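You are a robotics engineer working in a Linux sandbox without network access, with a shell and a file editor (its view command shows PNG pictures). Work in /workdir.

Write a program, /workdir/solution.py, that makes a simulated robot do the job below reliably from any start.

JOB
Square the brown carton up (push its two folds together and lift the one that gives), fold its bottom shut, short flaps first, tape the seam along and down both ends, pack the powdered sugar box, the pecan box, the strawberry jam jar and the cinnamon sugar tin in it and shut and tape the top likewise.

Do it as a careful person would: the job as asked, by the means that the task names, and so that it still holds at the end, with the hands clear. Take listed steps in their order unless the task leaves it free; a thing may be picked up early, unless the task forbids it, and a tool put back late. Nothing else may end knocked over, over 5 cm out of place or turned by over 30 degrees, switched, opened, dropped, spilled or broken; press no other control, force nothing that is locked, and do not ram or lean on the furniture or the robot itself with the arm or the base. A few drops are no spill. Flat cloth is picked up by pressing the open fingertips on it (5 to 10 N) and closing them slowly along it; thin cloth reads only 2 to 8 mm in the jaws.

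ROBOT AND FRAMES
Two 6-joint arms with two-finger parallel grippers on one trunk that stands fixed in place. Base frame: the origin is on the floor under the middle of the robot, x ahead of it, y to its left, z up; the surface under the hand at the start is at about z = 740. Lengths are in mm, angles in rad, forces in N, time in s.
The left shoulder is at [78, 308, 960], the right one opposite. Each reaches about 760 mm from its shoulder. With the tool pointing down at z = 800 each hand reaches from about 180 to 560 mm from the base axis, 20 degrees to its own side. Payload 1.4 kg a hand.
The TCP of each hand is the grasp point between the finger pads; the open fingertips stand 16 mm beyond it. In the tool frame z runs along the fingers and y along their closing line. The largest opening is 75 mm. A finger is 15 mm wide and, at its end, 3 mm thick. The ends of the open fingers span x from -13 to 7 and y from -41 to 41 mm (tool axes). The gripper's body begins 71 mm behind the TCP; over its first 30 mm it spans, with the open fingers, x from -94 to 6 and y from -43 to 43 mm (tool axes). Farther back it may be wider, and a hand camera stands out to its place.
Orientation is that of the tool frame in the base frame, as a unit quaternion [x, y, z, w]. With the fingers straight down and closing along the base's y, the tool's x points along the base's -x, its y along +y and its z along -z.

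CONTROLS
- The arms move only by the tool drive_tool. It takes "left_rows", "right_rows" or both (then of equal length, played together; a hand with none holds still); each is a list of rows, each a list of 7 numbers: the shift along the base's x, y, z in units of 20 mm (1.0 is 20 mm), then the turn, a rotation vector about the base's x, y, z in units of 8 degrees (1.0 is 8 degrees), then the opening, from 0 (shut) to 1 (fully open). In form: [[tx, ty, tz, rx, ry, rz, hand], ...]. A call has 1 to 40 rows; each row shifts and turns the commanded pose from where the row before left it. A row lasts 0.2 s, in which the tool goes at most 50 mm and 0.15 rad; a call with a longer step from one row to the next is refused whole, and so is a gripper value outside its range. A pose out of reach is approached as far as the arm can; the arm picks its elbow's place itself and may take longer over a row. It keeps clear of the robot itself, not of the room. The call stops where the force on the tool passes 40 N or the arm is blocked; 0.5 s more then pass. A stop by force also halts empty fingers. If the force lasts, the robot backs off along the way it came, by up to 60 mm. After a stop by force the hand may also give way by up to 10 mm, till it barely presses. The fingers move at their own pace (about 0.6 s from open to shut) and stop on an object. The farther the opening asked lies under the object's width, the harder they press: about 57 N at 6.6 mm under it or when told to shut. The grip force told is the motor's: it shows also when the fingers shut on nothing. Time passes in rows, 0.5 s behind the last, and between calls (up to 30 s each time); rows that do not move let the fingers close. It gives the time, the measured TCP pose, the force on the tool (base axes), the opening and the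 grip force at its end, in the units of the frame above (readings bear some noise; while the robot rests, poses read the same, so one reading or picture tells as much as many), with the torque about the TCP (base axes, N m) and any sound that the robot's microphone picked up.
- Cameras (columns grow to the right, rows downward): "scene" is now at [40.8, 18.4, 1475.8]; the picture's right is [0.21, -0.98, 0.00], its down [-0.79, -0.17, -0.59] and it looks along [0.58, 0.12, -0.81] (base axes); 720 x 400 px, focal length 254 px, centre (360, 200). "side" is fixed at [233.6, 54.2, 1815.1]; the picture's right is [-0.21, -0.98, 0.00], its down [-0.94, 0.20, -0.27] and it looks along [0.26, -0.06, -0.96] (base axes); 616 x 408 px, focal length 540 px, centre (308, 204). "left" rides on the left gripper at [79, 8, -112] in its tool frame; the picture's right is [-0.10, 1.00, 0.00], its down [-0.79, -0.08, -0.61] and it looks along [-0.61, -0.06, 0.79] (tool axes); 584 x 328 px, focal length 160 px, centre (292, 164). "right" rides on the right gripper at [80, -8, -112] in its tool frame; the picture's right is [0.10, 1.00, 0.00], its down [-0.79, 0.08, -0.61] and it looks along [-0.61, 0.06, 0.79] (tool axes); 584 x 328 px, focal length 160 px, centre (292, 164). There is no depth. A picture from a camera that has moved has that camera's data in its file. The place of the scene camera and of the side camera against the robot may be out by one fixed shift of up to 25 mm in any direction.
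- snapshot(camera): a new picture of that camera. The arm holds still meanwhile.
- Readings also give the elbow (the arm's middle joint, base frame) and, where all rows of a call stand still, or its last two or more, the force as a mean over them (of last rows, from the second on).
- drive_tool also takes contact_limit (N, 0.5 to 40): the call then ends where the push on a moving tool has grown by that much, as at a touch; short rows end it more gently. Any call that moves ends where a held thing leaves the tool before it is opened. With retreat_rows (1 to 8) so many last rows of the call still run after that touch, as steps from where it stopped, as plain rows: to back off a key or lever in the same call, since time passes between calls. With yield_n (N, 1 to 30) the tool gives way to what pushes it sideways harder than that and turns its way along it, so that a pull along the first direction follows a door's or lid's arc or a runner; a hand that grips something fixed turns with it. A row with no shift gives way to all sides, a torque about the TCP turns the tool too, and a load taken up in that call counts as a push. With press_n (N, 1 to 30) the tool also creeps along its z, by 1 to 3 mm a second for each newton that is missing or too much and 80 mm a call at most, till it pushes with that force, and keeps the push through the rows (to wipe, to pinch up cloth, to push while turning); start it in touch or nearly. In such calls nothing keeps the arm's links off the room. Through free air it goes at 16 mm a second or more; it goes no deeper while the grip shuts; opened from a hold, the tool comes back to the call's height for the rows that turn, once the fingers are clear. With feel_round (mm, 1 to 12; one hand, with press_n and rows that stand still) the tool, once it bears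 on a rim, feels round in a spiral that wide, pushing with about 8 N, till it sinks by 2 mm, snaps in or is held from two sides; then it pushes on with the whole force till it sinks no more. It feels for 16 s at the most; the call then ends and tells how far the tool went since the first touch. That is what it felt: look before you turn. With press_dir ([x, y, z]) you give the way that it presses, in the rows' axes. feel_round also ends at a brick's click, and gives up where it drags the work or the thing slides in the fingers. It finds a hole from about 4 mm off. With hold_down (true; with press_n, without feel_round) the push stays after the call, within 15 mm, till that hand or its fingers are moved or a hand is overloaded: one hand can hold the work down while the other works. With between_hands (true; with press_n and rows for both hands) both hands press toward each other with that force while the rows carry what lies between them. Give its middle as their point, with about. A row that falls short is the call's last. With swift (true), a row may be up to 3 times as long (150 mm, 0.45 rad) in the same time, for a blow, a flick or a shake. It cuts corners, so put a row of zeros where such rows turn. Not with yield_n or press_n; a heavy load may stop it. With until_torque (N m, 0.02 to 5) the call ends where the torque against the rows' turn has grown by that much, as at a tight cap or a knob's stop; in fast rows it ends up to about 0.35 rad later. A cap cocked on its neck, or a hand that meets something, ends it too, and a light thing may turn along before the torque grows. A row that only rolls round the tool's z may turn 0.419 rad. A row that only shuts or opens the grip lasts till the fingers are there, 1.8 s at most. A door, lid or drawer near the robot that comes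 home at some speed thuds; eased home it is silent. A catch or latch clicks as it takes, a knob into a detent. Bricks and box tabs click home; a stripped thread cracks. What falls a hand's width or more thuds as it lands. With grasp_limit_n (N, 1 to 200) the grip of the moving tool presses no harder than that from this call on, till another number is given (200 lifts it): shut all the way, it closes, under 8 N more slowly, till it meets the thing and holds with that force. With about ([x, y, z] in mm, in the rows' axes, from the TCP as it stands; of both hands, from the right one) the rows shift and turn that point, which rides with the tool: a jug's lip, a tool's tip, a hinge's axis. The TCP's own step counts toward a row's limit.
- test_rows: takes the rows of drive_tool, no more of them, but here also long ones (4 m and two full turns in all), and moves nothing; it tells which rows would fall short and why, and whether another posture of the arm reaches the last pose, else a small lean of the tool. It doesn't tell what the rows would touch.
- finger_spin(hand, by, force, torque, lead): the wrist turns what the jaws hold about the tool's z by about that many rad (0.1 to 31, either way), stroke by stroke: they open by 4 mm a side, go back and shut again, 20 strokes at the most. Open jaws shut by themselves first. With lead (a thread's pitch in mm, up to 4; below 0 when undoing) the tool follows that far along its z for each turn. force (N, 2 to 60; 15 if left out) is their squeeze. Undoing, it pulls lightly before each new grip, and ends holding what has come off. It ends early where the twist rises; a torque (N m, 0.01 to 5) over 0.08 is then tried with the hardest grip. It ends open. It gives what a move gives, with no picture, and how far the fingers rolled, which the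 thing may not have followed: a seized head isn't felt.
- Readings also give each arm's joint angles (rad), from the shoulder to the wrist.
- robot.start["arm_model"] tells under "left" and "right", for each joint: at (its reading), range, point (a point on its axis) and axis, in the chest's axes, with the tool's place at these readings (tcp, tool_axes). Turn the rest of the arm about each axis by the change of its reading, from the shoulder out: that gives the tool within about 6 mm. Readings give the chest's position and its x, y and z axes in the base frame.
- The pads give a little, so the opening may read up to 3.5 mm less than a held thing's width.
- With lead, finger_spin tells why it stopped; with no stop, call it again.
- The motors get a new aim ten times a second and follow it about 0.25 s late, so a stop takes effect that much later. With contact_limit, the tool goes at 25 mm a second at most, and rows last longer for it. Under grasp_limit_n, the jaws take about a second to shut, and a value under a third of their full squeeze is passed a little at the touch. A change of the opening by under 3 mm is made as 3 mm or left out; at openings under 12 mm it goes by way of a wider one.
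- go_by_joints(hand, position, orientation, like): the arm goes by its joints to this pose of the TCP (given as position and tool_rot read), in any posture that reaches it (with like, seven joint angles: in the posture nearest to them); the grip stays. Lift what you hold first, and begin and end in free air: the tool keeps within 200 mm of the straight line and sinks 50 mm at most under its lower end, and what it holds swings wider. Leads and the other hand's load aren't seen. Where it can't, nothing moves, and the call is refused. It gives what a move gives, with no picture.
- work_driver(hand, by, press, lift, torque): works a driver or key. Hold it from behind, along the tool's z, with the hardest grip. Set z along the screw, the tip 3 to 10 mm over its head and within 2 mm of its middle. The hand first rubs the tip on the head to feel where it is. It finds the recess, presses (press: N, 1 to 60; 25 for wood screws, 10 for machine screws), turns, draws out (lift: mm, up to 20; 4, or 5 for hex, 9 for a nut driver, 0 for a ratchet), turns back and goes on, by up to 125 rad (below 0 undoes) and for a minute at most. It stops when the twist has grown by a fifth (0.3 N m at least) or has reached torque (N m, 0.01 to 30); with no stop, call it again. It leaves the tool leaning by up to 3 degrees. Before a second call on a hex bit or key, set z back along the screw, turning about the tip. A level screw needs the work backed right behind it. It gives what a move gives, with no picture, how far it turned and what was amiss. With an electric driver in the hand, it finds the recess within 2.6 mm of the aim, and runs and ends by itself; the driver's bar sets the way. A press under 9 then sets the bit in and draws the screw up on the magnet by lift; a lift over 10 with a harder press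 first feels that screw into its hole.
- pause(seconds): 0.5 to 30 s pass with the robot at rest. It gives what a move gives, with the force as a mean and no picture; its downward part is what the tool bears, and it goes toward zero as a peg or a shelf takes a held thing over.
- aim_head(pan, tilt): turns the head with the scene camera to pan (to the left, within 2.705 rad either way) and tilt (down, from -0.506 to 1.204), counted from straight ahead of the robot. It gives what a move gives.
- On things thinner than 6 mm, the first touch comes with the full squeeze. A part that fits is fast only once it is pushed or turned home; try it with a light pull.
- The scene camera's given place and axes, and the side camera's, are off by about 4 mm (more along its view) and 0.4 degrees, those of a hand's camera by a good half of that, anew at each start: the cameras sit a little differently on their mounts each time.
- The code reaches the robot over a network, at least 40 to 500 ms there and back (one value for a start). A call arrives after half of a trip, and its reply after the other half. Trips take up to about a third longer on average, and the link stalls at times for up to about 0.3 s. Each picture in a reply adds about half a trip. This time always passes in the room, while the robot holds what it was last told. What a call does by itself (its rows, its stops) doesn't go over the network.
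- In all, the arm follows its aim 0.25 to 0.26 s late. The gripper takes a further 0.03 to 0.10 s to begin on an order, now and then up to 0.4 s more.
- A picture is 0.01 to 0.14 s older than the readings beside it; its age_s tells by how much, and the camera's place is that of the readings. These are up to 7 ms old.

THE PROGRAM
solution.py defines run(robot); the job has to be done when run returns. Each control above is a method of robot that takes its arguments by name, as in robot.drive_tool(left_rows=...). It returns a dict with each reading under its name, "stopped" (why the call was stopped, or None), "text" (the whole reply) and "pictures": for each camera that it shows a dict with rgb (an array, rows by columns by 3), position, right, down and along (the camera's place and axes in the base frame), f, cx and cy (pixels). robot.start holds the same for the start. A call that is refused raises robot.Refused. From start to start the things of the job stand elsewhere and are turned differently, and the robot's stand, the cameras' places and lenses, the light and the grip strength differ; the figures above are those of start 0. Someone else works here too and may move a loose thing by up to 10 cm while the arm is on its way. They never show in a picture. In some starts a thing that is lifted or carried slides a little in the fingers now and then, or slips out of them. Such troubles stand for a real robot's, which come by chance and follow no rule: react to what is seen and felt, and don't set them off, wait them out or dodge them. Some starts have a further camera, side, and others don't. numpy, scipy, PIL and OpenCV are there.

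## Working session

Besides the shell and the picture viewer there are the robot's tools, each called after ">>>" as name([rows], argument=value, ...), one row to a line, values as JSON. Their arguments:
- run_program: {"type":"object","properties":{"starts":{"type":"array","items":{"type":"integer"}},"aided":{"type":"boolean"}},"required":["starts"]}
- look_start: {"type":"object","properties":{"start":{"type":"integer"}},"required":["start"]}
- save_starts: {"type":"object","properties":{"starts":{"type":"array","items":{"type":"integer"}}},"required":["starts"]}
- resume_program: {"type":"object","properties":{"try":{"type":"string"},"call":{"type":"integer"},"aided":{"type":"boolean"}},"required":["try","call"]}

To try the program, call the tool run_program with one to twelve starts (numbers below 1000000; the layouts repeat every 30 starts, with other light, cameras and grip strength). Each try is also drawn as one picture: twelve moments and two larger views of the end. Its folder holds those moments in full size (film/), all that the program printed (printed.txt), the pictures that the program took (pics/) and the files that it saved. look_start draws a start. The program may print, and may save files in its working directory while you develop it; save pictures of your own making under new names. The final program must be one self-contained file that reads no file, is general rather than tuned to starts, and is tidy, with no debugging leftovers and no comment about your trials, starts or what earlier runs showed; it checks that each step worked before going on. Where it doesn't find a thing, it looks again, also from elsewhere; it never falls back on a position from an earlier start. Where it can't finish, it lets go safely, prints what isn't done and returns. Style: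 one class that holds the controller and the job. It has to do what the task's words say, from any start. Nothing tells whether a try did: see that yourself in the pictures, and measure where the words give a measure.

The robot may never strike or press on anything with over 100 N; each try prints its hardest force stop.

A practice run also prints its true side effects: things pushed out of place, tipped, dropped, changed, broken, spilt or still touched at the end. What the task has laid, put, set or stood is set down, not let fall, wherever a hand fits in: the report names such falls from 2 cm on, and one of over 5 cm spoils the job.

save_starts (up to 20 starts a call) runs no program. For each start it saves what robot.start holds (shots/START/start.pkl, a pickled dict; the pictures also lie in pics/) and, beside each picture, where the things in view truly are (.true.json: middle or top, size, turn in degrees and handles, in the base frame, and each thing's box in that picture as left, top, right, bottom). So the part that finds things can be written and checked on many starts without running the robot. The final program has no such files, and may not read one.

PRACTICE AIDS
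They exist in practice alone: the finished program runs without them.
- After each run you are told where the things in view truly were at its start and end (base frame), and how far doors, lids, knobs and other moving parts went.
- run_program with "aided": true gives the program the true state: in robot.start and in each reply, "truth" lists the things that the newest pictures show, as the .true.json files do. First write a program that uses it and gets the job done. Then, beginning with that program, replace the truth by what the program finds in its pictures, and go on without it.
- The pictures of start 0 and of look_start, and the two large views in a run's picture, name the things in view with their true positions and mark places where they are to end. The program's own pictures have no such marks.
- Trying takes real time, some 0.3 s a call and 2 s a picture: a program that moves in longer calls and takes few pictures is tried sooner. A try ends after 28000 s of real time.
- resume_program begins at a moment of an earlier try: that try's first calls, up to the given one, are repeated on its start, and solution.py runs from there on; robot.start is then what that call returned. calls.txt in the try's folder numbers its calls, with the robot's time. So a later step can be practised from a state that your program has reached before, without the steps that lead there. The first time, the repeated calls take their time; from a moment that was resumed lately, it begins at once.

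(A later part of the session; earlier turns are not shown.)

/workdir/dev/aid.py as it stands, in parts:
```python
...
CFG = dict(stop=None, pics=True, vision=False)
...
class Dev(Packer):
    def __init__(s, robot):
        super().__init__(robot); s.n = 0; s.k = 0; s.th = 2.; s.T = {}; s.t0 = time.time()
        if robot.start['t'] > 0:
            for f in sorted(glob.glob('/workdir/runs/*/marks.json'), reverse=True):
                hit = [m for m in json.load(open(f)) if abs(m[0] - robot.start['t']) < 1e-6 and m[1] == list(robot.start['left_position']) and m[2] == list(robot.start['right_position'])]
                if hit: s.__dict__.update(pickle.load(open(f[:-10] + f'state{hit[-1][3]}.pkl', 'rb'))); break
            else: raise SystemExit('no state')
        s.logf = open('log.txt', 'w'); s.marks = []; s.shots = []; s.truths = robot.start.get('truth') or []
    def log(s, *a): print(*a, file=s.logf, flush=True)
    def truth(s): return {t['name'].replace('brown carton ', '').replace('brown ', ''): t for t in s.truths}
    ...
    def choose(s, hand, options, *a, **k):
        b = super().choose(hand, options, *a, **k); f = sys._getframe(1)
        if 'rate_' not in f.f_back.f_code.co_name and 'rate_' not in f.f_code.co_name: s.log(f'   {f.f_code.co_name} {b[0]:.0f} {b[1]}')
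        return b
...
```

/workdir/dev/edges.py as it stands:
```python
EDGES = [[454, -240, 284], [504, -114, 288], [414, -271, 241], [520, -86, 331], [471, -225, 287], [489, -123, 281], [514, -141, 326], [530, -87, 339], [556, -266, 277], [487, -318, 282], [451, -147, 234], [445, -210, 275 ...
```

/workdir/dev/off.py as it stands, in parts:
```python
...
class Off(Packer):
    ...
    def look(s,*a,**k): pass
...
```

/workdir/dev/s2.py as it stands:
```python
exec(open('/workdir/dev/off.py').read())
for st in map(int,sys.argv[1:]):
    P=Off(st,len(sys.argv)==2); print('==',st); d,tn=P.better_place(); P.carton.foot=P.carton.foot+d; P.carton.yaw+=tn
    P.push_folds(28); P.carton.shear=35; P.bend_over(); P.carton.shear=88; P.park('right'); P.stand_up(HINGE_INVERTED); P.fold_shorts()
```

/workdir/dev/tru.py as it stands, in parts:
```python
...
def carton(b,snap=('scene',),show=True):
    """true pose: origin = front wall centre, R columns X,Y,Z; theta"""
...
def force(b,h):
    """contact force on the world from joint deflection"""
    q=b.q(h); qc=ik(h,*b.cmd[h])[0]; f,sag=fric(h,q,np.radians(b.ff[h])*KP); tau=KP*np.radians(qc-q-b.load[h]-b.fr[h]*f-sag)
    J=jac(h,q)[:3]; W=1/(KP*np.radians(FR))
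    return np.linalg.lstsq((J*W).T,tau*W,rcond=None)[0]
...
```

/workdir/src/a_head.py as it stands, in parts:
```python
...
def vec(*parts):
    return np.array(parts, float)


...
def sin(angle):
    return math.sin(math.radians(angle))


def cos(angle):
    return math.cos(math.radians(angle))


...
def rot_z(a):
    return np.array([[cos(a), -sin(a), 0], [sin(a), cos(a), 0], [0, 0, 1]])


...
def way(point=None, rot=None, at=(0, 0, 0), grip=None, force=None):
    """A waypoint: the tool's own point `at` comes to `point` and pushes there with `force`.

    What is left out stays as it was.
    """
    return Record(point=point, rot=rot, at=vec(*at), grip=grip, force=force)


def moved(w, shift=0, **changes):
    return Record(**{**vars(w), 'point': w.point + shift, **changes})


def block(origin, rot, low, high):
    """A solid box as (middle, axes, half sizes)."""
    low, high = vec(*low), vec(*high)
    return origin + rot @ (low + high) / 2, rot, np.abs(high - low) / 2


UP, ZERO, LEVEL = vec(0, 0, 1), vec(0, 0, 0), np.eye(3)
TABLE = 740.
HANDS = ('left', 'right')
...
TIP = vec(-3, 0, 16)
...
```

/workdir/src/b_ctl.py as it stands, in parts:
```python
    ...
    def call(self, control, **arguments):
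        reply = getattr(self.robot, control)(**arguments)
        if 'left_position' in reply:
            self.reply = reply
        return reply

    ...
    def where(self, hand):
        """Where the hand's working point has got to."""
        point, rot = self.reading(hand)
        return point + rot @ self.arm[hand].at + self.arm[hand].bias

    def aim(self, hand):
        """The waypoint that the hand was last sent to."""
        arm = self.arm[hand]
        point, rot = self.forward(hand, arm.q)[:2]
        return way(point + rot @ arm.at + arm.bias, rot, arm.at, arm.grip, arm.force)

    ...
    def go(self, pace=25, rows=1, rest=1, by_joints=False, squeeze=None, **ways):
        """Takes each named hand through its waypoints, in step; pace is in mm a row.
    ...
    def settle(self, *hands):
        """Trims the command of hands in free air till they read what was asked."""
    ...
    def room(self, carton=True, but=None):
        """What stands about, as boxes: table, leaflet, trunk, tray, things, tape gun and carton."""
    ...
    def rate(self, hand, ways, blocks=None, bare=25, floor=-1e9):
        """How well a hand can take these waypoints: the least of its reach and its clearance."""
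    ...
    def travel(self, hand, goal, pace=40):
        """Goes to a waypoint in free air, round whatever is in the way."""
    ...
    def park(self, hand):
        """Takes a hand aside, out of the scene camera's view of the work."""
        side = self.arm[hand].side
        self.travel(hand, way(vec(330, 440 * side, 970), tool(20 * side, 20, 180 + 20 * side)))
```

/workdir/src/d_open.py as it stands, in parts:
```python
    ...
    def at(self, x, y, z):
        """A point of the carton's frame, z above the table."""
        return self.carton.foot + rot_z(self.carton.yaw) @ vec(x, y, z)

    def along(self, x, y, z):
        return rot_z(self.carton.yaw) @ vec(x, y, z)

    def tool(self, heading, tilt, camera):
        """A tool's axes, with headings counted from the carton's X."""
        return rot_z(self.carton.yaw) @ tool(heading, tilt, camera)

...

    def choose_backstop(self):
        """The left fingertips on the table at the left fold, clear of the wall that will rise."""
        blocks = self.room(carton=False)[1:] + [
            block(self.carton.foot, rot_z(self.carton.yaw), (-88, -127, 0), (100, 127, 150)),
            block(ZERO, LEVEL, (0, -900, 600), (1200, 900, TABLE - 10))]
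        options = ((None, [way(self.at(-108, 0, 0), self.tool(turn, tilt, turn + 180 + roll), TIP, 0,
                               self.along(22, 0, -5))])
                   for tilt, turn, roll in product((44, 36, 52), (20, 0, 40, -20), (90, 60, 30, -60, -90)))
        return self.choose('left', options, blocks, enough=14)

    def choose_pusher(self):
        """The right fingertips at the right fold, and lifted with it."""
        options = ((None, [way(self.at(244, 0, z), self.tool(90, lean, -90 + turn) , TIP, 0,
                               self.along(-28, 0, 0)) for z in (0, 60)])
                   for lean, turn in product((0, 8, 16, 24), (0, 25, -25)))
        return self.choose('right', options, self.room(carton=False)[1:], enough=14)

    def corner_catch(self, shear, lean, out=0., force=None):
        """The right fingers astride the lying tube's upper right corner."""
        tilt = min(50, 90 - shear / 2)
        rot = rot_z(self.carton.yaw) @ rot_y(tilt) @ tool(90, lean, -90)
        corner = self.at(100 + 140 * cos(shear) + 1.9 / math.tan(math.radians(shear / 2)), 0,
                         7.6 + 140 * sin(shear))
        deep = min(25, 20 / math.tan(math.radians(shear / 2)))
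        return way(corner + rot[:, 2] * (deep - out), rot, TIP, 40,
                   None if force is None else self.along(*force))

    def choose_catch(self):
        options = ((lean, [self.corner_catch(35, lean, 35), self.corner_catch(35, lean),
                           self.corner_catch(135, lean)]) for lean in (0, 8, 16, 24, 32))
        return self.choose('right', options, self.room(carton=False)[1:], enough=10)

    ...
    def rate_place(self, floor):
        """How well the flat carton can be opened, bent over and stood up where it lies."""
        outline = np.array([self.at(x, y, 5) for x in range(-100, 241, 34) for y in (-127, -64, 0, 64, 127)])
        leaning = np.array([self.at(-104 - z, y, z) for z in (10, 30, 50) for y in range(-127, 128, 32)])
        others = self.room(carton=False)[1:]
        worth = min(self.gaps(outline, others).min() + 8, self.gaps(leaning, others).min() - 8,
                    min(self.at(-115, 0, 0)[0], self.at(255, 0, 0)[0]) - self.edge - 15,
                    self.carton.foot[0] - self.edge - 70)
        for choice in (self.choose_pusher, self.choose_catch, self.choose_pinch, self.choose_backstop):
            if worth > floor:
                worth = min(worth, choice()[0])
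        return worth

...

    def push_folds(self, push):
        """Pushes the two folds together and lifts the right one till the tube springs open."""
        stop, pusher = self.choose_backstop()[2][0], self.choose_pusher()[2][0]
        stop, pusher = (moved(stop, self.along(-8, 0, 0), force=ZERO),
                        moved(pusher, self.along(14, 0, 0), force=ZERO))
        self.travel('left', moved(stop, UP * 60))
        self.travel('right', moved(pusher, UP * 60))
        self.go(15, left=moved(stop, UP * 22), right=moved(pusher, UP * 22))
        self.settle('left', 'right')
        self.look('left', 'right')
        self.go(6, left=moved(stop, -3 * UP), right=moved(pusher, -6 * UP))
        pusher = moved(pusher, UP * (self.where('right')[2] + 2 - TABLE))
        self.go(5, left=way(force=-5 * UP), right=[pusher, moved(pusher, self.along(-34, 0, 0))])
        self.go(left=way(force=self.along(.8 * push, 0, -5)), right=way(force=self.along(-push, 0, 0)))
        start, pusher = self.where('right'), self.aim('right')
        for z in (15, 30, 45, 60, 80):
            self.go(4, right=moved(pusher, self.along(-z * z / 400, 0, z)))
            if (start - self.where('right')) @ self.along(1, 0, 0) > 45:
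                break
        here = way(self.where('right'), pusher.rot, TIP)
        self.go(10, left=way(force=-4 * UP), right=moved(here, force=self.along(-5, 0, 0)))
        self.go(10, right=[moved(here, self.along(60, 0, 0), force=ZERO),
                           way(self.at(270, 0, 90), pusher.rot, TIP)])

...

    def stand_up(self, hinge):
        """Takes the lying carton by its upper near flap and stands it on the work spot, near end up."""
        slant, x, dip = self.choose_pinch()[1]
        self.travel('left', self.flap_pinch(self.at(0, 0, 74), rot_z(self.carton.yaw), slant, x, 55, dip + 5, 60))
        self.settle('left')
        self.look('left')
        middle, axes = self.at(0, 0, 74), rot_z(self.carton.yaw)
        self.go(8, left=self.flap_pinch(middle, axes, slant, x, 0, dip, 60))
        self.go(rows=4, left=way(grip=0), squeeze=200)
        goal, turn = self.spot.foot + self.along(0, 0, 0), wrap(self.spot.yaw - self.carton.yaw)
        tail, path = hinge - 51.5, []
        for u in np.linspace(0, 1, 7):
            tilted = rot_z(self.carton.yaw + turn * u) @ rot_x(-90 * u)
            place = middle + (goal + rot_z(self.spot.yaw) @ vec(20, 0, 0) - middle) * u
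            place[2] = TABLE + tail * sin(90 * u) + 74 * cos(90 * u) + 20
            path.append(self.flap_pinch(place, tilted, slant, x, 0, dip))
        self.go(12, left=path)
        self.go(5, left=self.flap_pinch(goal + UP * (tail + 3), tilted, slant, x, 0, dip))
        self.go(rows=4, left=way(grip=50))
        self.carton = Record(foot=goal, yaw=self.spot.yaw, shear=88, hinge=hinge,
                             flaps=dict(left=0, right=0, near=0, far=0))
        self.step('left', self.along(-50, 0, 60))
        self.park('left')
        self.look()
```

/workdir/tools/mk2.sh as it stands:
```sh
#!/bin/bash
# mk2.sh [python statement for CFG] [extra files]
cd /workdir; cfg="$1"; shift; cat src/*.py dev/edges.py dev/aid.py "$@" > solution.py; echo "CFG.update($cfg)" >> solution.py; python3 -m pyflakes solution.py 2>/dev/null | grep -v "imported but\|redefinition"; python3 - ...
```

```bash
cd /workdir; tail -45 runs/019_start0/solution.py | cut -c1-220; grep "^#" runs/020_start0/printed.txt | cut -c1-150 | head -20
```

```text
                p,R=t[min(k,len(t)-1)]; nx[h]=(np.array(p,float),cur[h][1] if R is None else R)
            def path(h,n):
                (p0,R0),(p,R)=cur[h],nx[h]; us=np.arange(1,n+1)/n
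                if joint:
                    a,b=ik(h,p0,R0)[0],ik(h,p,R)[0]; return [fk(h,a+(b-a)*u) for u in us]
                w=rv(R@R0.T); return [(p0+(p-p0)*u,rm(w*u)@R0) for u in us]
            m=n or 1
            if n is None:
                for h in T:
                    P=[cur[h]]+path(h,6)
                    for a,b in zip(P,P[1:]): m=max(m,int(np.ceil(6*max(np.linalg.norm(a[0]-b[0])/step,np.linalg.norm(rv(b[1]@a[1].T))/ang)-1e-6)))
            for h in T:
                q,mg=ik(h,*nx[h])
                if mg<0: print('   !! unreachable',tag,h,nx[h][0],q,mg)
                out[h]+=[ik(h,*x)[0] for x in path(h,m)]
            cur=nx
        return s.play(tag,out,G,hold,F,**kw)
    def settle(s,tag,*hs,tol=1.5,k=3):
        for i in range(k):
            todo=[h for h in hs if np.linalg.norm(s.pose(h)[0]-s.aim(h)[0])>tol or np.abs(s.q(h)-s.qd[h]).max()>0.7]
            if not todo: break
            for h in todo:
                e=s.qd[h]-s.q(h); same=(e*s.fr[h]>=0)
                s.load[h]=s.load[h]+e
                s.fr[h]=np.where(same|(np.abs(e)<0.15),s.fr[h],np.clip(s.fr[h]+6*e,-FR,FR))
            qq=s.quiet; s.quiet=True
            s.play(tag,{h:[s.qd[h]] for h in todo},hold=2); s.quiet=qq
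        s.show(tag+'*',hs)
    def snap(s,*cs):
        for c in cs: r=s.call('snapshot',camera=c)
        s.save(); return r
    def truth(s): return {t['name'].replace('brown carton ','').replace('brown ',''):t for t in s.last['truth']}
    def state(s,tag=''):
        T=s.truth(); c=T.get('carton'); i=T.get('inside')
        print('   ~',tag,'C',c and (c['centre'],c['yaw'],c['tilt']),'I',i and i['top'],' '.join(f"{''.join(w[:1] for w in n.split()) if 'wall' in n else n[0]+n.split()[1][0].upper()}={t['now']:g}" for n,t in sorted(T.ite
    def tipz(s,h):
        p,R=s.pose(h); return (p+R@V(-3,0,16))[2]-740
def run(robot):
    b=B(robot)
    C=Rz(-102); ex=C[:,0]
    p,R=b.aim('right')
    b.go('f',fr=-ex*28,n=3)
    for z in (8,14,20,30,45,60):
        b.go(f'z{z}',right=(p+UP*z-ex*z*z/400,R),step=4); b.state()
        if z in (20,60): b.snap('left','right')
#24 a r t37 p [ 392.2 -405.9  842.2] e [-13.9  -4.9   0.4] dq [-0.6  0.4 -0.1  2.8 -1.7  0.1] F [ 6.8 -9.8  1.8] w 0.0 
#24 a l t37 p [ 494.  -111.9  755.9] e [21.8  6.1  7.2] dq [ 1.5 -0.1 -0.8 -1.9  1.1 -0.3] F [4.4 3.9 7.5] w 0.0 
#26 a r t40 p [ 399.  -396.1  854.1] e [-13.7 -19.8  -1.8] dq [-1.3  0.8  0.1  1.8 -4.9 -0.5] F [-1.8 -5.7 -2.7] w 0.0 
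#27 a70 r t42 p [ 406.8 -371.3  873.9] e [-13.  -21.5   1.7] dq [-1.1  0.3 -0.1  2.3 -5.5 -0.6] F [-2.2 -5.1 -0.4] w 0.0 
#28 a90 r t44 p [ 419.7 -328.   890.1] e [-10.8 -18.1   8.1] dq [-0.6 -0.5 -0.3  3.  -5.  -0.5] F [-9.9 -3.1  1.3] w 0.0 
#30 a80 r t46 p [ 414.5 -348.3  885.2] e [-10.5 -18.    6.3] dq [-0.6 -0.2 -0.4  2.7 -5.  -0.3] F [ 8.  -2.8  6.6] w 0.0 
#31 a70 r t47 p [ 408.7 -367.4  876.4] e [-11.1 -17.6   4.2] dq [-0.6  0.1 -0.5  2.5 -5.  -0.2] F [ 7.2 -3.5  4.6] w 0.0 
#32 a60 r t48 p [ 403.5 -385.3  864. ] e [-11.4 -17.4   1.8] dq [-0.7 -0.   0.3  1.5 -5.1 -0.3] F [ 2.1 -1.9  3.3] w 0.0 
#33 a50 r t50 p [ 400.4 -397.1  853.8] e [-10.2 -13.    4.8] dq [-0.3 -0.3 -0.1  2.  -4.5 -0. ] F [-0.5 -0.3  5.1] w 0.0 
#35 a r t60 p [ 426.9 -294.8  885.3] e [-10.8 -11.8   8.7] dq [-0.  -0.7 -0.2  3.3 -3.8 -0. ] F [-7.3 -2.9  2.3] w 0.0 
#38 a r t64 p [ 401.3 -391.7  850.3] e [-9.3 -7.6  1.3] dq [-0.1 -0.   0.3  1.4 -3.1  0.2] F [ 0.5 -0.5  4.5] w 0.0 
```

```bash
cd /workdir; cat > dev/x1.py <<'E'

class Aided(Aided):
    def th_now(s):
        T=s.truth(); return T['left wall']['now'] if 'left wall' in T else -1
    def attempt(s, lt=44, lturn=20, lg=0, rt=30, rg=11, Fs=(14,20,26), lifts=(12,)):
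        s.log('-- attempt', lt, lturn, lg, rt, rg)
        stop = way(s.at(-118,0,0), s.tool(lturn, lt, lturn+270), TIP, lg)
        push = way(s.at(262,0,0), s.tool(180, rt, -90), TIP, rg)
        s.log('rates', s.rate('left',[stop]), s.rate('right',[moved(push,UP*8)], s.room(carton=False)[1:]))
        s.travel('left', moved(stop, UP*60)); s.travel('right', moved(push, UP*60))
        s.go(15, left=moved(stop, UP*22), right=moved(push, UP*26)); s.settle('left','right')
        s.go(6, left=moved(stop, -2*UP), right=moved(push, 0*UP))
        s.go(5, left=way(force=-5*UP), right=way(force=-3*UP))
        s.go(5, right=moved(push, s.along(-44,0,0), force=s.along(-2,0,-2)))
        s.go(left=way(force=s.along(5,0,-5)), right=way(force=s.along(-8,0,-1)))
        s.call('snapshot',camera='left'); s.call('snapshot',camera='right'); s.call('snapshot',camera='scene')
        p0=s.where('right'); 
        s.go(4, right=way(p0+UP*lifts[0], at=TIP, force=s.along(-8,0,0)))
        for F in Fs:
            ok=s.go(left=way(force=s.along(.7*F,0,-5)), right=way(force=s.along(-F,0,0))); s.log('   F',F,'th',s.th_now())
            if s.th_now()>6: return True
            if not ok or (p0-s.where('right'))@s.along(1,0,0)>45: break
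        else:
          for z in lifts[1:]:
            s.go(4, right=way(p0+s.along(-z*z/500,0,z), at=TIP)); s.log('   z',z,'th',s.th_now())
            if s.th_now()>6: return True
        s.go(left=way(force=s.along(3,0,-5)), right=way(force=s.along(-6,0,0)))
        s.go(8,right=way(p0+UP*3,at=TIP)); s.go(8, left=way(force=ZERO), right=way(p0+s.along(30,0,5),at=TIP,force=ZERO))
        s.go(15,left=moved(s.aim('left'),s.along(-10,0,50)),right=moved(s.aim('right'),UP*50)); s.look()
    def square_up(s):
        for a in PLAN:
            if s.attempt(**a): break
E
cat > /tmp/p.py <<'E'
PLAN=[dict(Fs=(11,14,17,20,23,26,29),lifts=(12,25,40,55,70)), dict(rg=7,Fs=(14,20,26,29),lifts=(12,25,40,55,70)),dict(rg=15,Fs=(14,20,26,29),lifts=(12,25,40,55,70))]
E
tools/mk2.sh "stop=3,pics=False" dev/x1.py /tmp/p.py
```

```text
(no output)
```

>>> resume_program(try="runs/070_start0", call=8, aided=true)

```text
start 0: the program crashed; ended at 8 s after 0 calls; force stops 0; side effects: none; picture: runs/071_start0/film.png
truly, at the start (base frame, mm): brown carton middle [454.0, -240.0, 742.0], turned -102.0 degrees; powdered sugar box middle [575.0, 171.0, 762.0], turned -152.0 degrees; brown carton inside top [405.0, -230.0, 813.0], turned -102.0 degrees; pecan box middle [491.0, 125.0, 760.0], turned -152.0 degrees; strawberry jam jar middle [622.0, 85.0, 766.0], turned -152.0 degrees; cinnamon sugar tin middle [538.0, 39.0, 764.0], turned -152.0 degrees; brown carton front bottom flap middle [364.0, -221.0, 742.0], turned to 0.0 degrees (shut 90.0, open 0.0); brown carton left bottom flap middle [374.0, -193.0, 748.0], turned to 0.0 degrees (shut 90.0, open 0.0); brown carton back bottom flap middle [335.0, -358.0, 751.0], turned to 0.0 degrees (shut 90.0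, open 0.0); brown carton left wall middle [460.0, -211.0, 748.0], turned to 2.0 degrees (shut 90.0, open 0.0); brown carton back wall middle [424.0, -377.0, 751.0], turned to 178.0 degrees (shut 90.0, open 0.0); brown carton left top flap middle [545.0, -229.0, 748.0], turned to 0.0 degrees (shut 90.0, open 0.0); brown carton front top flap middle [543.0, -260.0, 742.0], turned to 0.0 degrees (shut 90.0, open 0.0); yellow napkin middle [486.0, 499.0, 764.0], its own corners [[453.0, 529.0, 741.0], [474.0, 381.0, 745.0], [515.0, 525.0, 799.0], [494.0, 623.0, 729.0]], 22% lying open; brown carton back top flap middle [514.0, -396.0, 751.0], turned to 0.0 degrees (shut 90.0, open 0.0); red tape gun middle [509.0, -581.0, 769.0], turned 13.0 degrees
truly, at the end (base frame, mm): brown carton middle [454.0, -240.0, 742.0], turned -102.0 degrees; powdered sugar box middle [575.0, 171.0, 762.0], turned -152.0 degrees; brown carton inside top [405.0, -230.0, 813.0], turned -102.0 degrees; pecan box middle [491.0, 125.0, 760.0], turned -152.0 degrees; strawberry jam jar middle [622.0, 85.0, 766.0], turned -152.0 degrees; cinnamon sugar tin middle [538.0, 39.0, 764.0], turned -152.0 degrees; red tape gun middle [509.0, -581.0, 769.0], turned 13.0 degrees; brown carton right wall middle [418.0, -407.0, 744.0], turned to 2.0 degrees (shut 90.0, open 0.0); brown carton back wall middle [424.0, -377.0, 751.0], turned to 178.0 degrees (shut 90.0, open 0.0); yellow napkin middle [486.0, 499.0, 764.0], its own corners [[453.0, 529.0, 741.0], [474.0, 381.0, 745.0], [515.0, 525.0, 799.0], [494.0, 623.0, 729.0]], 22% lying open; brown carton back top flap middle [514.0, -396.0, 751.0], turned to 0.0 degrees (shut 90.0, open 0.0); brown carton back bottom flap middle [335.0, -358.0, 751.0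], turned to 0.0 degrees (shut 90.0, open 0.0); brown carton front top flap middle [543.0, -260.0, 742.0], turned to 0.0 degrees (shut 90.0, open 0.0); brown carton front bottom flap middle [364.0, -221.0, 742.0], turned to 0.0 degrees (shut 90.0, open 0.0); brown carton left wall middle [460.0, -211.0, 748.0], turned to 2.0 degrees (shut 90.0, open 0.0); brown carton left top flap middle [545.0, -229.0, 748.0], turned to 0.0 degrees (shut 90.0, open 0.0)
truly, parts that move: brown carton front bottom flap turns from 90 (shut) to 0 (open) degrees: 0 at the start, 0 to 0 on the way, 0 at the end; brown carton left bottom flap turns from 90 (shut) to 0 (open) degrees: 0 at the start, 0 to 0 on the way, 0 at the end; brown carton back bottom flap turns from 90 (shut) to 0 (open) degrees: 0 at the start, 0 to 0 on the way, 0 at the end; brown carton left wall turns from 90 (shut) to 0 (open) degrees: 2 at the start, 2 to 2 on the way, 2 at the end; brown carton back wall turns from 90 (shut) to 0 (open) degrees: 178 at the start, 178 to 178 on the way, 178 at the end; brown carton left top flap turns from 90 (shut) to 0 (open) degrees: 0 at the start, 0 to 0 on the way, 0 at the end; brown carton front top flap turns from 90 (shut) to 0 (open) degrees: 0 at the start, 0 to 0 on the way, 0 at the end; brown carton back top flap turns from 90 (shut) to 0 (open) degrees: 0 at the start, 0 to 0 on the way, 0 at the end
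no state
```

```bash
cd /workdir; cat runs/070_start0/marks.json; echo; head -12 runs/070_start0/calls.txt | cut -c1-150; cat runs/071_start0/printed.txt; ls runs/071_start0
```

```text
[[7.7, [330.1, 439.2, 971.6], [398.1, -540.6, 956.8], 8], [7.7, [330.1, 439.2, 971.6], [398.1, -540.6, 956.8], 8]]
1 1.2 s drive_tool
2 2.4 s drive_tool
3 4.5 s drive_tool
4 5.9 s aim_head
5 6.0 s snapshot
6 7.7 s drive_tool
7 7.8 s snapshot
8 8.0 s snapshot
9 12.7 s drive_tool
10 14.4 s drive_tool
11 15.8 s drive_tool
12 17.1 s drive_tool
no state
calls.txt
film
film.png
pics
printed.txt
solution.py
```

```bash
cd /workdir; python3 - <<'E'
s=open('dev/aid.py').read()
s=s.replace("""if abs(m[0] - robot.start['t']) < 1e-6 and m[1] == list(robot.start['left_position']) and m[2] == list(robot.start['right_position'])]""","""if -.01 < robot.start['t'] - m[0] < 6 and np.abs(vec(*m[1], *m[2]) - vec(*robot.start['left_position'], *robot.start['right_position'])).max() < .6]""")
s=s.replace("else: raise SystemExit('no state')","else: raise SystemExit(f'no state {robot.start[\"t\"]} {robot.start[\"left_position\"]} {robot.start[\"right_position\"]}')")
s=s.replace("pickle.load(open(f[:-10] + f'state{hit[-1][3]}.pkl', 'rb'))); break","pickle.load(open(f[:-10] + f'state{hit[-1][3]}.pkl', 'rb'))); s.k = CFG.get('k', s.k); break")
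open('dev/aid.py','w').write(s)
E
tools/mk2.sh "stop=3,pics=False" dev/x1.py /tmp/p.py
```

```text
(no output)
```

>>> resume_program(try="runs/070_start0", call=8, aided=true)

```text
start 0: the program crashed; ended at 8 s after 0 calls; force stops 0; side effects: none; picture: runs/072_start0/film.png
truly, at the start (base frame, mm): brown carton middle [454.0, -240.0, 742.0], turned -102.0 degrees; powdered sugar box middle [575.0, 171.0, 762.0], turned -152.0 degrees; brown carton inside top [405.0, -230.0, 813.0], turned -102.0 degrees; pecan box middle [491.0, 125.0, 760.0], turned -152.0 degrees; strawberry jam jar middle [622.0, 85.0, 766.0], turned -152.0 degrees; cinnamon sugar tin middle [538.0, 39.0, 764.0], turned -152.0 degrees; brown carton front bottom flap middle [364.0, -221.0, 742.0], turned to 0.0 degrees (shut 90.0, open 0.0); brown carton left bottom flap middle [374.0, -193.0, 748.0], turned to 0.0 degrees (shut 90.0, open 0.0); brown carton back bottom flap middle [335.0, -358.0, 751.0], turned to 0.0 degrees (shut 90.0, open 0.0); brown carton left wall middle [460.0, -211.0, 748.0], turned to 2.0 degrees (shut 90.0, open 0.0); brown carton back wall middle [424.0, -377.0, 751.0], turned to 178.0 degrees (shut 90.0, open 0.0); brown carton left top flap middle [545.0, -229.0, 748.0], turned to 0.0 degrees (shut 90.0, open 0.0); brown carton front top flap middle [543.0, -260.0, 742.0], turned to 0.0 degrees (shut 90.0, open 0.0); yellow napkin middle [486.0, 499.0, 764.0], its own corners [[453.0, 529.0, 741.0], [474.0, 381.0, 745.0], [515.0, 525.0, 799.0], [494.0, 623.0, 729.0]], 22% lying open; brown carton back top flap middle [514.0, -396.0, 751.0], turned to 0.0 degrees (shut 90.0, open 0.0); red tape gun middle [509.0, -581.0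, 769.0], turned 13.0 degrees
truly, at the end (base frame, mm): powdered sugar box middle [575.0, 171.0, 762.0], turned -152.0 degrees; brown carton inside top [405.0, -230.0, 813.0], turned -102.0 degrees; pecan box middle [491.0, 125.0, 760.0], turned -152.0 degrees; strawberry jam jar middle [622.0, 85.0, 766.0], turned -152.0 degrees; cinnamon sugar tin middle [538.0, 39.0, 764.0], turned -152.0 degrees; red tape gun middle [509.0, -581.0, 769.0], turned 13.0 degrees; brown carton right wall middle [418.0, -407.0, 744.0], turned to 2.0 degrees (shut 90.0, open 0.0); brown carton back wall middle [424.0, -377.0, 751.0], turned to 178.0 degrees (shut 90.0, open 0.0); yellow napkin middle [486.0, 499.0, 764.0], its own corners [[453.0, 529.0, 741.0], [474.0, 381.0, 745.0], [515.0, 525.0, 799.0], [494.0, 623.0, 729.0]], 22% lying open; brown carton back top flap middle [514.0, -396.0, 751.0], turned to 0.0 degrees (shut 90.0, open 0.0); brown carton back bottom flap middle [335.0, -358.0, 751.0], turned to 0.0 degrees (shut 90.0, open 0.0); brown carton front top flap middle [543.0, -260.0, 742.0], turned to 0.0 degrees (shut 90.0, open 0.0); brown carton front bottom flap middle [364.0, -221.0, 742.0], turned to 0.0 degrees (shut 90.0, open 0.0); brown carton left wall middle [460.0, -211.0, 748.0], turned to 2.0 degrees (shut 90.0, open 0.0); brown carton left top flap middle [545.0, -229.0, 748.0], turned to 0.0 degrees (shut 90.0, open 0.0); brown carton left bottom flap middle [374.0, -193.0, 748.0], turned to 0.0 degrees (shut 90.0, open 0.0)
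truly, parts that move: brown carton front bottom flap turns from 90 (shut) to 0 (open) degrees: 0 at the start, 0 to 0 on the way, 0 at the end; brown carton left bottom flap turns from 90 (shut) to 0 (open) degrees: 0 at the start, 0 to 0 on the way, 0 at the end; brown carton back bottom flap turns from 90 (shut) to 0 (open) degrees: 0 at the start, 0 to 0 on the way, 0 at the end; brown carton left wall turns from 90 (shut) to 0 (open) degrees: 2 at the start, 2 to 2 on the way, 2 at the end; brown carton back wall turns from 90 (shut) to 0 (open) degrees: 178 at the start, 178 to 178 on the way, 178 at the end; brown carton left top flap turns from 90 (shut) to 0 (open) degrees: 0 at the start, 0 to 0 on the way, 0 at the end; brown carton front top flap turns from 90 (shut) to 0 (open) degrees: 0 at the start, 0 to 0 on the way, 0 at the end; brown carton back top flap turns from 90 (shut) to 0 (open) degrees: 0 at the start, 0 to 0 on the way, 0 at the end
no state 8.0 [330.2, 439.3, 971.6] [397.3, -540.0, 956.7]
```

```bash
cd /workdir; cat runs/072_start0/log.txt | cut -c1-200
```

```text
cat: runs/072_start0/log.txt: No such file or directory
```

```bash
cd /workdir; sed -i "s/.max() < .6\]/.max() < 3]/" dev/aid.py; tools/mk2.sh "stop=3,pics=False" dev/x1.py /tmp/p.py
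```

```text
(no output)
```

>>> resume_program(try="runs/070_start0", call=8, aided=true)

```text
start 0: the program ran to its end; ended at 29 s after 14 calls; force stops 0; side effects: brunch carton is still touched; brunch carton right is still touched; brunch carton back is still touched; picture: runs/073_start0/film.png
truly, at the start (base frame, mm): brown carton middle [454.0, -240.0, 742.0], turned -102.0 degrees; powdered sugar box middle [575.0, 171.0, 762.0], turned -152.0 degrees; brown carton inside top [405.0, -230.0, 813.0], turned -102.0 degrees; pecan box middle [491.0, 125.0, 760.0], turned -152.0 degrees; strawberry jam jar middle [622.0, 85.0, 766.0], turned -152.0 degrees; cinnamon sugar tin middle [538.0, 39.0, 764.0], turned -152.0 degrees; brown carton front bottom flap middle [364.0, -221.0, 742.0], turned to 0.0 degrees (shut 90.0, open 0.0); brown carton left bottom flap middle [374.0, -193.0, 748.0], turned to 0.0 degrees (shut 90.0, open 0.0); brown carton back bottom flap middle [335.0, -358.0, 751.0], turned to 0.0 degrees (shut 90.0, open 0.0); brown carton left wall middle [460.0, -211.0, 748.0], turned to 2.0 degrees (shut 90.0, open 0.0); brown carton back wall middle [424.0, -377.0, 751.0], turned to 178.0 degrees (shut 90.0, open 0.0); brown carton left top flap middle [545.0, -229.0, 748.0], turned to 0.0 degrees (shut 90.0, open 0.0); brown carton front top flap middle [543.0, -260.0, 742.0], turned to 0.0 degrees (shut 90.0, open 0.0); yellow napkin middle [486.0, 499.0, 764.0], its own corners [[453.0, 529.0, 741.0], [474.0, 381.0, 745.0], [515.0, 525.0, 799.0], [494.0, 623.0, 729.0]], 22% lying open; brown carton back top flap middle [514.0, -396.0, 751.0], turned to 0.0 degrees (shut 90.0, open 0.0); red tape gun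 middle [509.0, -581.0, 769.0], turned 13.0 degrees
truly, at the end (base frame, mm): brown carton middle [456.0, -214.0, 742.0], turned -101.0 degrees; powdered sugar box middle [575.0, 171.0, 762.0], turned -152.0 degrees; brown carton inside top [408.0, -204.0, 813.0], turned -101.0 degrees; pecan box middle [491.0, 125.0, 760.0], turned -152.0 degrees; strawberry jam jar middle [622.0, 85.0, 766.0], turned -152.0 degrees; cinnamon sugar tin middle [538.0, 39.0, 764.0], turned -152.0 degrees; brown carton left wall middle [462.0, -183.0, 755.0], turned to 7.6 degrees (shut 90.0, open 0.0); brown carton right wall middle [424.0, -380.0, 751.0], turned to 7.6 degrees (shut 90.0, open 0.0); brown carton back wall middle [430.0, -350.0, 764.0], turned to 172.4 degrees (shut 90.0, open 0.0); brown carton left top flap middle [548.0, -200.0, 755.0], turned to 0.0 degrees (shut 90.0, open 0.0); brown carton left bottom flap middle [376.0, -167.0, 755.0], turned to 0.0 degrees (shut 90.0, open 0.0); brown carton right top flap middle [510.0, -397.0, 751.0], turned to -0.0 degrees (shut 90.0, open 0.0); brown carton right bottom flap middle [338.0, -364.0, 751.0], turned to -0.0 degrees (shut 90.0, open 0.0); brown carton front top flap middle [546.0, -231.0, 742.0], turned to 0.0 degrees (shut 90.0, open 0.0); brown carton back top flap middle [520.0, -367.0, 764.0], turned to 0.0 degrees (shut 90.0, open 0.0); brown carton back bottom flap middle [340.0, -332.0, 764.0], turned to 0.0 degrees (shut 90.0, open 0.0)
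truly, parts that move: brown carton front bottom flap turns from 90 (shut) to 0 (open) degrees: 0 at the start, 0 to 0 on the way, 0 at the end; brown carton left bottom flap turns from 90 (shut) to 0 (open) degrees: 0 at the start, 0 to 0 on the way, 0 at the end; brown carton back bottom flap turns from 90 (shut) to 0 (open) degrees: 0 at the start, 0 to 0 on the way, 0 at the end; brown carton left wall turns from 90 (shut) to 0 (open) degrees: 2 at the start, 2 to 7.6 on the way, 7.6 at the end; brown carton back wall turns from 90 (shut) to 0 (open) degrees: 178 at the start, 172.4 to 178 on the way, 172.4 at the end; brown carton left top flap turns from 90 (shut) to 0 (open) degrees: 0 at the start, 0 to 0 on the way, 0 at the end; brown carton front top flap turns from 90 (shut) to 0 (open) degrees: 0 at the start, 0 to 0 on the way, 0 at the end; brown carton back top flap turns from 90 (shut) to 0 (open) degrees: 0 at the start, 0 to 0 on the way, 0 at the end
2@8 end@22 real 10s | c 443,-282,13 yaw -101 th 8
```

```bash
cd /workdir; cat runs/073_start0/log.txt | cut -c1-200
```

```text
== 2 square the carton up (call 8)
-- attempt 44 20 0 30 11
rates 28.735593541184166 10.612230710212316
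#9 travel:attempt | c 439,-309,6 yaw -102 th 2 
#10 travel:attempt | c 439,-309,6 yaw -102 th 2 
#11 attempt:6 l(-114,-4,23) e[4 -4 1] F[-2 0 1] w0 r(263,-1,26) e[1 -1 0] F[0 0 0] w11 | c 439,-309,6 yaw -102 th 2 
#13 attempt:7 l(-117,2,5) e[1 2 6] F[0 0 0] w0 r(263,-0,3) e[1 0 3] F[0 0 -1] w11 | c 439,-309,6 yaw -102 th 2 
#14 attempt:8 l(-118,2,2) e[0 2 4] F[0 0 -4] w0 r(265,0,2) e[3 0 2] F[0 0 -3] w11 | c 439,-309,6 yaw -102 th 2 
#15 attempt:9 r(229,6,4) e[11 6 4] F[-5 0 -5] w11 | c 443,-289,6 yaw -101 th 2 
#16 attempt:10 l(-117,2,5) e[2 2 7] F[5 0 -6] w0 r(221,5,5) e[3 5 5] F[-8 0 -1] w11 | c 443,-284,6 yaw -101 th 2 
#20 attempt:13 r(221,5,17) e[-1 0 1] F[-8 0 1] w11 | c 443,-283,12 yaw -101 th 2 up [4, 0, 100] 
#21 attempt:15 l(-116,3,6) e[2 3 8] F[8 0 -6] w0 r(219,4,18) e[-2 0 1] F[-10  0  1] w11 | c 443,-283,12 yaw -101 th 2 up [4, 0, 100] 
   F 11 th 2.0
#22 attempt:15 l(-116,3,7) e[2 3 8] F[10 0 -6] w0 r(217,3,19) e[-5 -1 2] F[-13  0  1] w10 | c 443,-282,13 yaw -101 th 8 
   F 14 th 7.6
```

```bash
cd /workdir
python3 - <<'E'
s=open('src/d_open.py').read()
a=s.index("    def choose_backstop"); b=s.index("    def corner_catch")
s=s[:a]+'''    def choose_backstop(self):
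        """The left fingertips on the table at the left fold, their edge as high as its crease."""
        blocks = self.room(carton=False)[1:] + [
            block(self.carton.foot, rot_z(self.carton.yaw), (-88, -127, 0), (100, 127, 150)),
            block(ZERO, LEVEL, (0, -900, 600), (1200, 900, TABLE - 10))]
        options = ((None, [way(self.at(-112, 0, 0), self.tool(heading, tilt, heading + side), TIP, 0,
                               self.along(18, 0, -5))])
                   for tilt, (heading, side) in product(
                       (44, 38, 50), ((20, -90), (35, -90), (5, -90), (50, -90), (-10, 90), (-25, 90))))
        return self.choose('left', options, blocks, enough=14)

    def on_fold(self, start, shear, force):
        """The waypoint that carries the right fold from a waypoint on the flat carton to this shear."""
        rise = self.along(140 * cos(shear) - 140, 0, 140 * sin(shear) - 5)
        return moved(start, rise, force=self.along(force[0], 0, force[1]))

    def choose_pusher(self):
        """The right fingers at the right fold: one on the table, the other as high as the crease."""
        def ways(heading, tilt):
            start = way(self.at(246, 0, 4), self.tool(heading, tilt, heading + 90), TIP, 8.6 / sin(tilt) - 6)
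            return [moved(start, self.along(16, 0, 0)), self.on_fold(start, 10, (-22, 0)),
                    self.on_fold(start, 60, (-7, -3)), self.on_fold(start, 135, (-2, -10))]

        options = ((None, ways(heading, tilt)) for tilt, heading in product((30, 24, 36), (170, 150, 130, 115)))
        return self.choose('right', options, self.room(carton=False)[1:], enough=14)

'''+s[b:]
a=s.index("    def push_folds"); b=s.index("    def stand_up")
s=s[:a]+'''    def push_folds(self, push, wider):
        """Pushes the two folds together and lifts the right one; bends the tube over if it gives."""
        stop, pusher = self.choose_backstop()[2][0], self.choose_pusher()[2][0]
        stop = moved(stop, self.along(-6, 0, 0), force=ZERO)
        pusher = moved(pusher, grip=pusher.grip + wider)
        self.travel('left', moved(stop, UP * 60))
        self.travel('right', moved(pusher, UP * 60))
        self.go(15, left=moved(stop, UP * 22), right=moved(pusher, UP * 22))
        self.settle('left', 'right')
        self.look('left', 'right')
        self.go(6, left=[moved(stop, -2 * UP), way(force=-5 * UP)],
                right=[moved(pusher, -4 * UP), way(force=-3 * UP)])
        self.go(5, right=moved(pusher, self.along(-44, 0, -4), force=self.along(-2, 0, -2)))
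        hold = way(force=self.along(6, 0, -5))
        self.go(left=hold, right=way(force=self.along(-9, 0, -1)))
        start = moved(pusher, self.where('right') - pusher.point)
        self.go(4, right=self.on_fold(start, 10, (-9, 0)))
        pushed = self.go(rest=2, left=way(force=self.along(.7 * push, 0, -5)),
                         right=way(force=self.along(-push, 0, 0)))
        if pushed and (start.point - self.where('right')) @ self.along(1, 0, 0) < 30:
            self.go(5, left=hold, right=[self.on_fold(start, shear, force) for shear, force in
                                         ((10, (-10, 0)), (25, (-9, -1)), (40, (-8, -2)))])
            if (start.point - self.where('right')) @ self.along(1, 0, 0) > 22:
                return self.bend_over(lambda shear, force: self.on_fold(start, shear, force), 40)
            self.go(8, right=self.on_fold(start, 3, (-7, 0)))
        self.let_go(self.along(-15, 0, 60), self.along(35, 0, 50))

    def let_go(self, left, right):
        """Ends all pushing where the hands are, and draws them off by these shifts."""
        here = {hand: moved(self.aim(hand), self.where(hand) - self.aim(hand).point, force=ZERO)
                for hand in HANDS}
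        self.go(12, **{hand: [here[hand], moved(here[hand], shift)] for hand, shift in zip(HANDS, (left, right))})

    def bend_over(self, corner, shear):
        """Bends the tube far past square by its corner, so that it springs back to square."""
        self.go(8, right=[corner(a, (-np.interp(a, (40, 85), (7, 3.5)), -np.interp(a, (60, 85), (3, 8))))
                          for a in np.linspace(shear, 85, 5)[1:]] + [corner(85, (-3.5, -11))])
        stop = self.aim('left')
        self.go(15, left=[way(force=ZERO), moved(stop, self.along(-15, 0, 70), force=ZERO),
                          moved(stop, self.along(-130, 0, 150), force=ZERO)])
        self.go(8, right=[corner(a, (-2.5, -10)) for a in (105, 120, 135, 143)])
        self.go(8, right=[corner(a, (0, -3)) for a in (130, 115, 102)])
        self.go(8, right=[moved(corner(97, (0, 0)), UP * up) for up in (12, 55)])

    def catch_corner(self):
        """Takes a partly open tube by its corner, with the left fingertips behind it."""
        lean, stop = self.choose_catch()[1], moved(self.choose_backstop()[2][0], force=ZERO)
        self.travel('left', moved(stop, self.along(-30, 0, 50)))
        self.travel('right', self.corner_catch(self.carton.shear, lean, 40))
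        self.settle('left', 'right')
        self.look('left', 'right')
        self.go(8, left=[moved(stop, self.along(-6, 0, 10)), moved(stop, -2 * UP), way(force=-5 * UP)],
                right=self.corner_catch(self.carton.shear, lean))
        self.bend_over(lambda shear, force: self.corner_catch(shear, lean, force=(force[0], 0, force[1])),
                       self.carton.shear)

    def square_up(self):
        for push, wider in ((19, 0), (26, 0), (26, -4), (26, 4), (26, -7), (26, 7)):
            if self.carton.shear < 15:
                self.push_folds(push, wider)
            else:
                self.catch_corner()
            self.park('right')
            self.look(shear=(88, 2, 35))
            if self.carton.shear > 80:
                return
        raise RuntimeError('the flat carton does not open')

'''+s[b:]
s=s.replace("for choice in (self.choose_pusher, self.choose_catch, self.choose_pinch, self.choose_backstop):","for choice in (self.choose_pusher, self.choose_pinch, self.choose_backstop):")
open('src/d_open.py','w').write(s)
s=open('dev/aid.py').read()
s=s.replace("if 'rate_' not in f.f_back.f_code.co_name and 'rate_' not in f.f_code.co_name:","if not any(k in g.f_code.co_name for g in (f, f.f_back) for k in ('rate_', 'better_')):")
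open('dev/aid.py','w').write(s)
E
cat dev/s1.py dev/off.py; time python3 dev/s1.py 2>&1 | tail -32
```

```text
exec(open('/workdir/dev/off.py').read())
for st in map(int,sys.argv[1:]) if sys.argv[1:] else range(30):
    P=Off(st); t=time.time(); r0=P.rate_place(-99); d,tn=P.better_place(); P.carton.foot=P.carton.foot+d; P.carton.yaw+=tn
    B=[f() for f in (P.choose_backstop,P.choose_pusher,P.choose_catch,P.choose_pinch)]
    print(st,f'{r0:.0f}',d[:2],round(tn),f'{P.rate_place(-99):.0f}',[(round(b[0]),b[1]) for b in B],f'{time.time()-t:.1f}s',flush=True)
"""offline: a Packer on an ideal robot in one of the saved layouts"""
import sys,glob,json,pickle,time
sys.path.insert(0,'/workdir/dev')
import lays
exec(''.join(open(f).read() for f in sorted(glob.glob('/workdir/src/*.py'))))
exec(open('/workdir/dev/edges.py').read())
np.set_printoptions(precision=0,suppress=True,linewidth=200)
NAMES={'powdered sugar box':'sugar','pecan box':'pecan','strawberry jam jar':'jar','cinnamon sugar tin':'tin'}
class Fake:
    Refused=KeyError
    def __init__(s,st): s.start=pickle.load(open(f'/workdir/shots/{st}/start.pkl','rb'))
class Off(Packer):
    def __init__(s,st,verbose=False):
        super().__init__(Fake(st)); L=lays.layout(st); s.verbose=verbose
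        s.carton=Record(foot=L['O'],yaw=L['Y'],shear=2,hinge=0,flaps={}); s.edge=EDGES[st][2]
        s.things={NAMES[k]:Record(foot=vec(*t['centre'][:2],744),yaw=t['yaw'],size=vec(*t['size']),held=False) for k,t in L['items'].items()}
        s.tray=Record(foot=L['tray'][0],yaw=L['tray'][1],size=vec(204,204,13),held=False)
        G=json.load(open('/workdir/dev/guns.json')) if glob.glob('/workdir/dev/guns.json') else {}
        g=L['gun'] or (str(st) in G and (vec(*G[str(st)][:2],740),G[str(st)][2])) or (vec(s.edge+230,-660,740),10); s.gun=Record(foot=g[0],yaw=g[1],held=False); s.choose_spot()
        for h in HANDS: sd=s.arm[h].side; s.arm[h].q=s.posture(h,way(vec(330,440*sd,970),tool(20*sd,20,180+20*sd)))[0]
    def where(s,h): return s.aim(h).point
    def settle(s,*a): pass
    def look(s,*a,**k): pass
    def take_over(s,h):
        if not hasattr(s.arm[h],'q'): super().take_over(h)
    def play(s,plan,rest,squeeze):
        f=sys._getframe(1)
        while f.f_code.co_name in ('play','go','step'): f=f.f_back
        trav=f.f_code.co_name=='travel'
        if trav: f=f.f_back
        n=len(next(iter(plan.values()))); mg={h:99 for h in plan}; cl={h:(99,'') for h in plan}; hh=99
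        for i in sorted({*range(0,n,2),n-1}):
            for h,st in plan.items(): a=s.arm[h]; a.q,a.grip,a.force,a.at=st[i]
            for h in plan:
                a=s.arm[h]; mg[h]=min(mg[h],s.rate(h,[s.aim(h)])); o=HANDS[h=='left']
                cl[h]=min(cl[h],(s.clearance(h,a.q,a.grip,s.room(False)[1:]),'room'),(s.clearance(h,a.q,a.grip,s.room(False)[:1],25)+5,'table'),(s.clearance(h,a.q,a.grip,s.carton_blocks() if trav else s.plates(),0 if trav else 30),'carton'),(s.clearance(h,a.q,a.grip,s.hand_blocks(o)),'hand'))
        bad=any(mg[h]<4 or cl[h][0]<6 for h in plan)
        if s.verbose or bad: print(f"   {f.f_code.co_name}:{f.f_lineno-f.f_code.co_firstlineno}{'T' if trav else ''} n{n}",*[f'{h[0]} ik {mg[h]:.0f} {cl[h][1]} {cl[h][0]:.0f};' for h in plan])
        return True
    def plates(s):
        c=s.carton
        if not c.hinge: return [block(ZERO,LEVEL,(0,0,0),(1,1,1))]
        A=rot_z(c.yaw); top=c.hinge+6+FLAP*max(0,cos(max(c.flaps['near'],c.flaps['far'])))
        return [block(c.foot,A,(-102,g*70,0),(102,g*74,top)) for g in (1,-1)]+[block(c.foot,A,(g*100,-70,0),(g*104,70,c.hinge+2)) for g in (1,-1)]
0 9 [-25.   0.] 0 16 [(16, None), (23, None), (14, 8), (17, (30, -35, 5))] 0.1s
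1 -9 [-50. -25.] 0 14 [(27, None), (50, None), (54, 0), (14, (38, -35, 14))] 0.1s
2 1 [0. 0.] 11 14 [(15, None), (16, None), (26, 32), (14, (22, -35, 5))] 0.2s
3 7 [-25. -25.] 0 15 [(15, None), (26, None), (15, 16), (20, (30, -35, 14))] 0.1s
4 -3 [-50. -75.] -14 15 [(15, None), (17, None), (11, 32), (16, (22, -35, 5))] 1.1s
5 4 [-25. -50.] 0 14 [(16, None), (60, None), (39, 0), (14, (22, -35, 5))] 0.1s
6 3 [-50.   0.] 0 12 [(27, None), (16, None), (9, 32), (12, (22, -35, 5))] 0.4s
7 -1 [ 25. -75.] 0 15 [(15, None), (16, None), (28, 24), (22, (30, -35, 5))] 0.2s
8 -57 [-125.  -25.] 0 19 [(19, None), (20, None), (29, 16), (27, (30, -35, 5))] 0.2s
9 -18 [-25.   0.] 0 2 [(2, None), (23, None), (28, 8), (30, (30, -35, 5))] 1.2s
10 5 [-25. -25.] 0 14 [(18, None), (62, None), (34, 0), (14, (30, -35, 14))] 0.0s
11 7 [-25.  25.] 0 16 [(27, None), (16, None), (25, 16), (18, (22, -35, 14))] 0.1s
12 -24 [ -75. -100.] 0 3 [(20, None), (7, None), (-25, 32), (15, (22, -35, 5))] 1.2s
13 -3 [ 25. -75.] 0 18 [(27, None), (41, None), (20, 0), (18, (30, -35, 14))] 0.3s
14 1 [  0. -75.] 0 15 [(23, None), (46, None), (47, 0), (15, (30, -35, 14))] 0.1s
15 -6 [ -25. -100.] 0 16 [(16, None), (18, None), (12, 24), (31, (30, -35, 5))] 0.2s
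16 6 [   0. -100.] 0 14 [(27, None), (16, None), (19, 24), (14, (22, -35, 5))] 0.4s
17 -29 [-25.   0.] -14 16 [(27, None), (16, None), (10, 32), (35, (30, -35, 5))] 0.4s
18 2 [  0. -50.] 0 16 [(16, None), (19, None), (34, 32), (33, (30, -35, 5))] 0.1s
19 -5 [-25. -25.] 0 15 [(23, None), (62, None), (50, 0), (15, (30, -35, 5))] 0.0s
20 -15 [-125.  -75.] -32 11 [(18, None), (29, None), (16, 24), (11, (22, -35, 5))] 2.0s
21 -30 [0. 0.] -25 14 [(14, None), (30, None), (22, 16), (20, (22, -35, 14))] 0.7s
22 -2 [  0. -25.] 0 14 [(14, None), (25, None), (32, 24), (30, (30, -35, 5))] 0.1s
23 -11 [-100. -125.] 0 8 [(8, None), (35, None), (18, 24), (36, (30, -35, 5))] 0.7s
24 -5 [  0. -75.] 0 8 [(8, None), (17, None), (10, 32), (26, (30, -35, 5))] 0.4s
25 -23 [ 0. 25.] -15 14 [(18, None), (14, None), (20, 16), (21, (30, -35, 5))] 0.5s
26 -20 [-75.  25.] 34 15 [(16, None), (15, None), (23, 24), (18, (30, -35, 5))] 1.2s
27 -5 [  0. -50.] 15 15 [(15, None), (24, None), (31, 24), (36, (30, -35, 5))] 0.3s
28 -5 [50. 25.] -17 12 [(12, None), (17, None), (13, 16), (29, (30, -35, 5))] 1.2s
29 20 [0. 0.] 0 20 [(23, None), (30, None), (9, 32), (23, (30, -35, 5))] 0.0s
real	0m14.689s
user	0m14.138s
sys	0m0.262s
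```

```bash
cd /workdir; tools/mk2.sh "stop=5,pics=False"; python3 dev/s2.py 0 4 23 2>&1 | tail -30
```

```text
== 0
Traceback (most recent call last):
  File "/workdir/dev/s2.py", line 4, in <module>
    P.push_folds(28); P.carton.shear=35; P.bend_over(); P.carton.shear=88; P.park('right'); P.stand_up(HINGE_INVERTED); P.fold_shorts()
    ~~~~~~~~~~~~^^^^
TypeError: Packer.push_folds() missing 1 required positional argument: 'wider'
```

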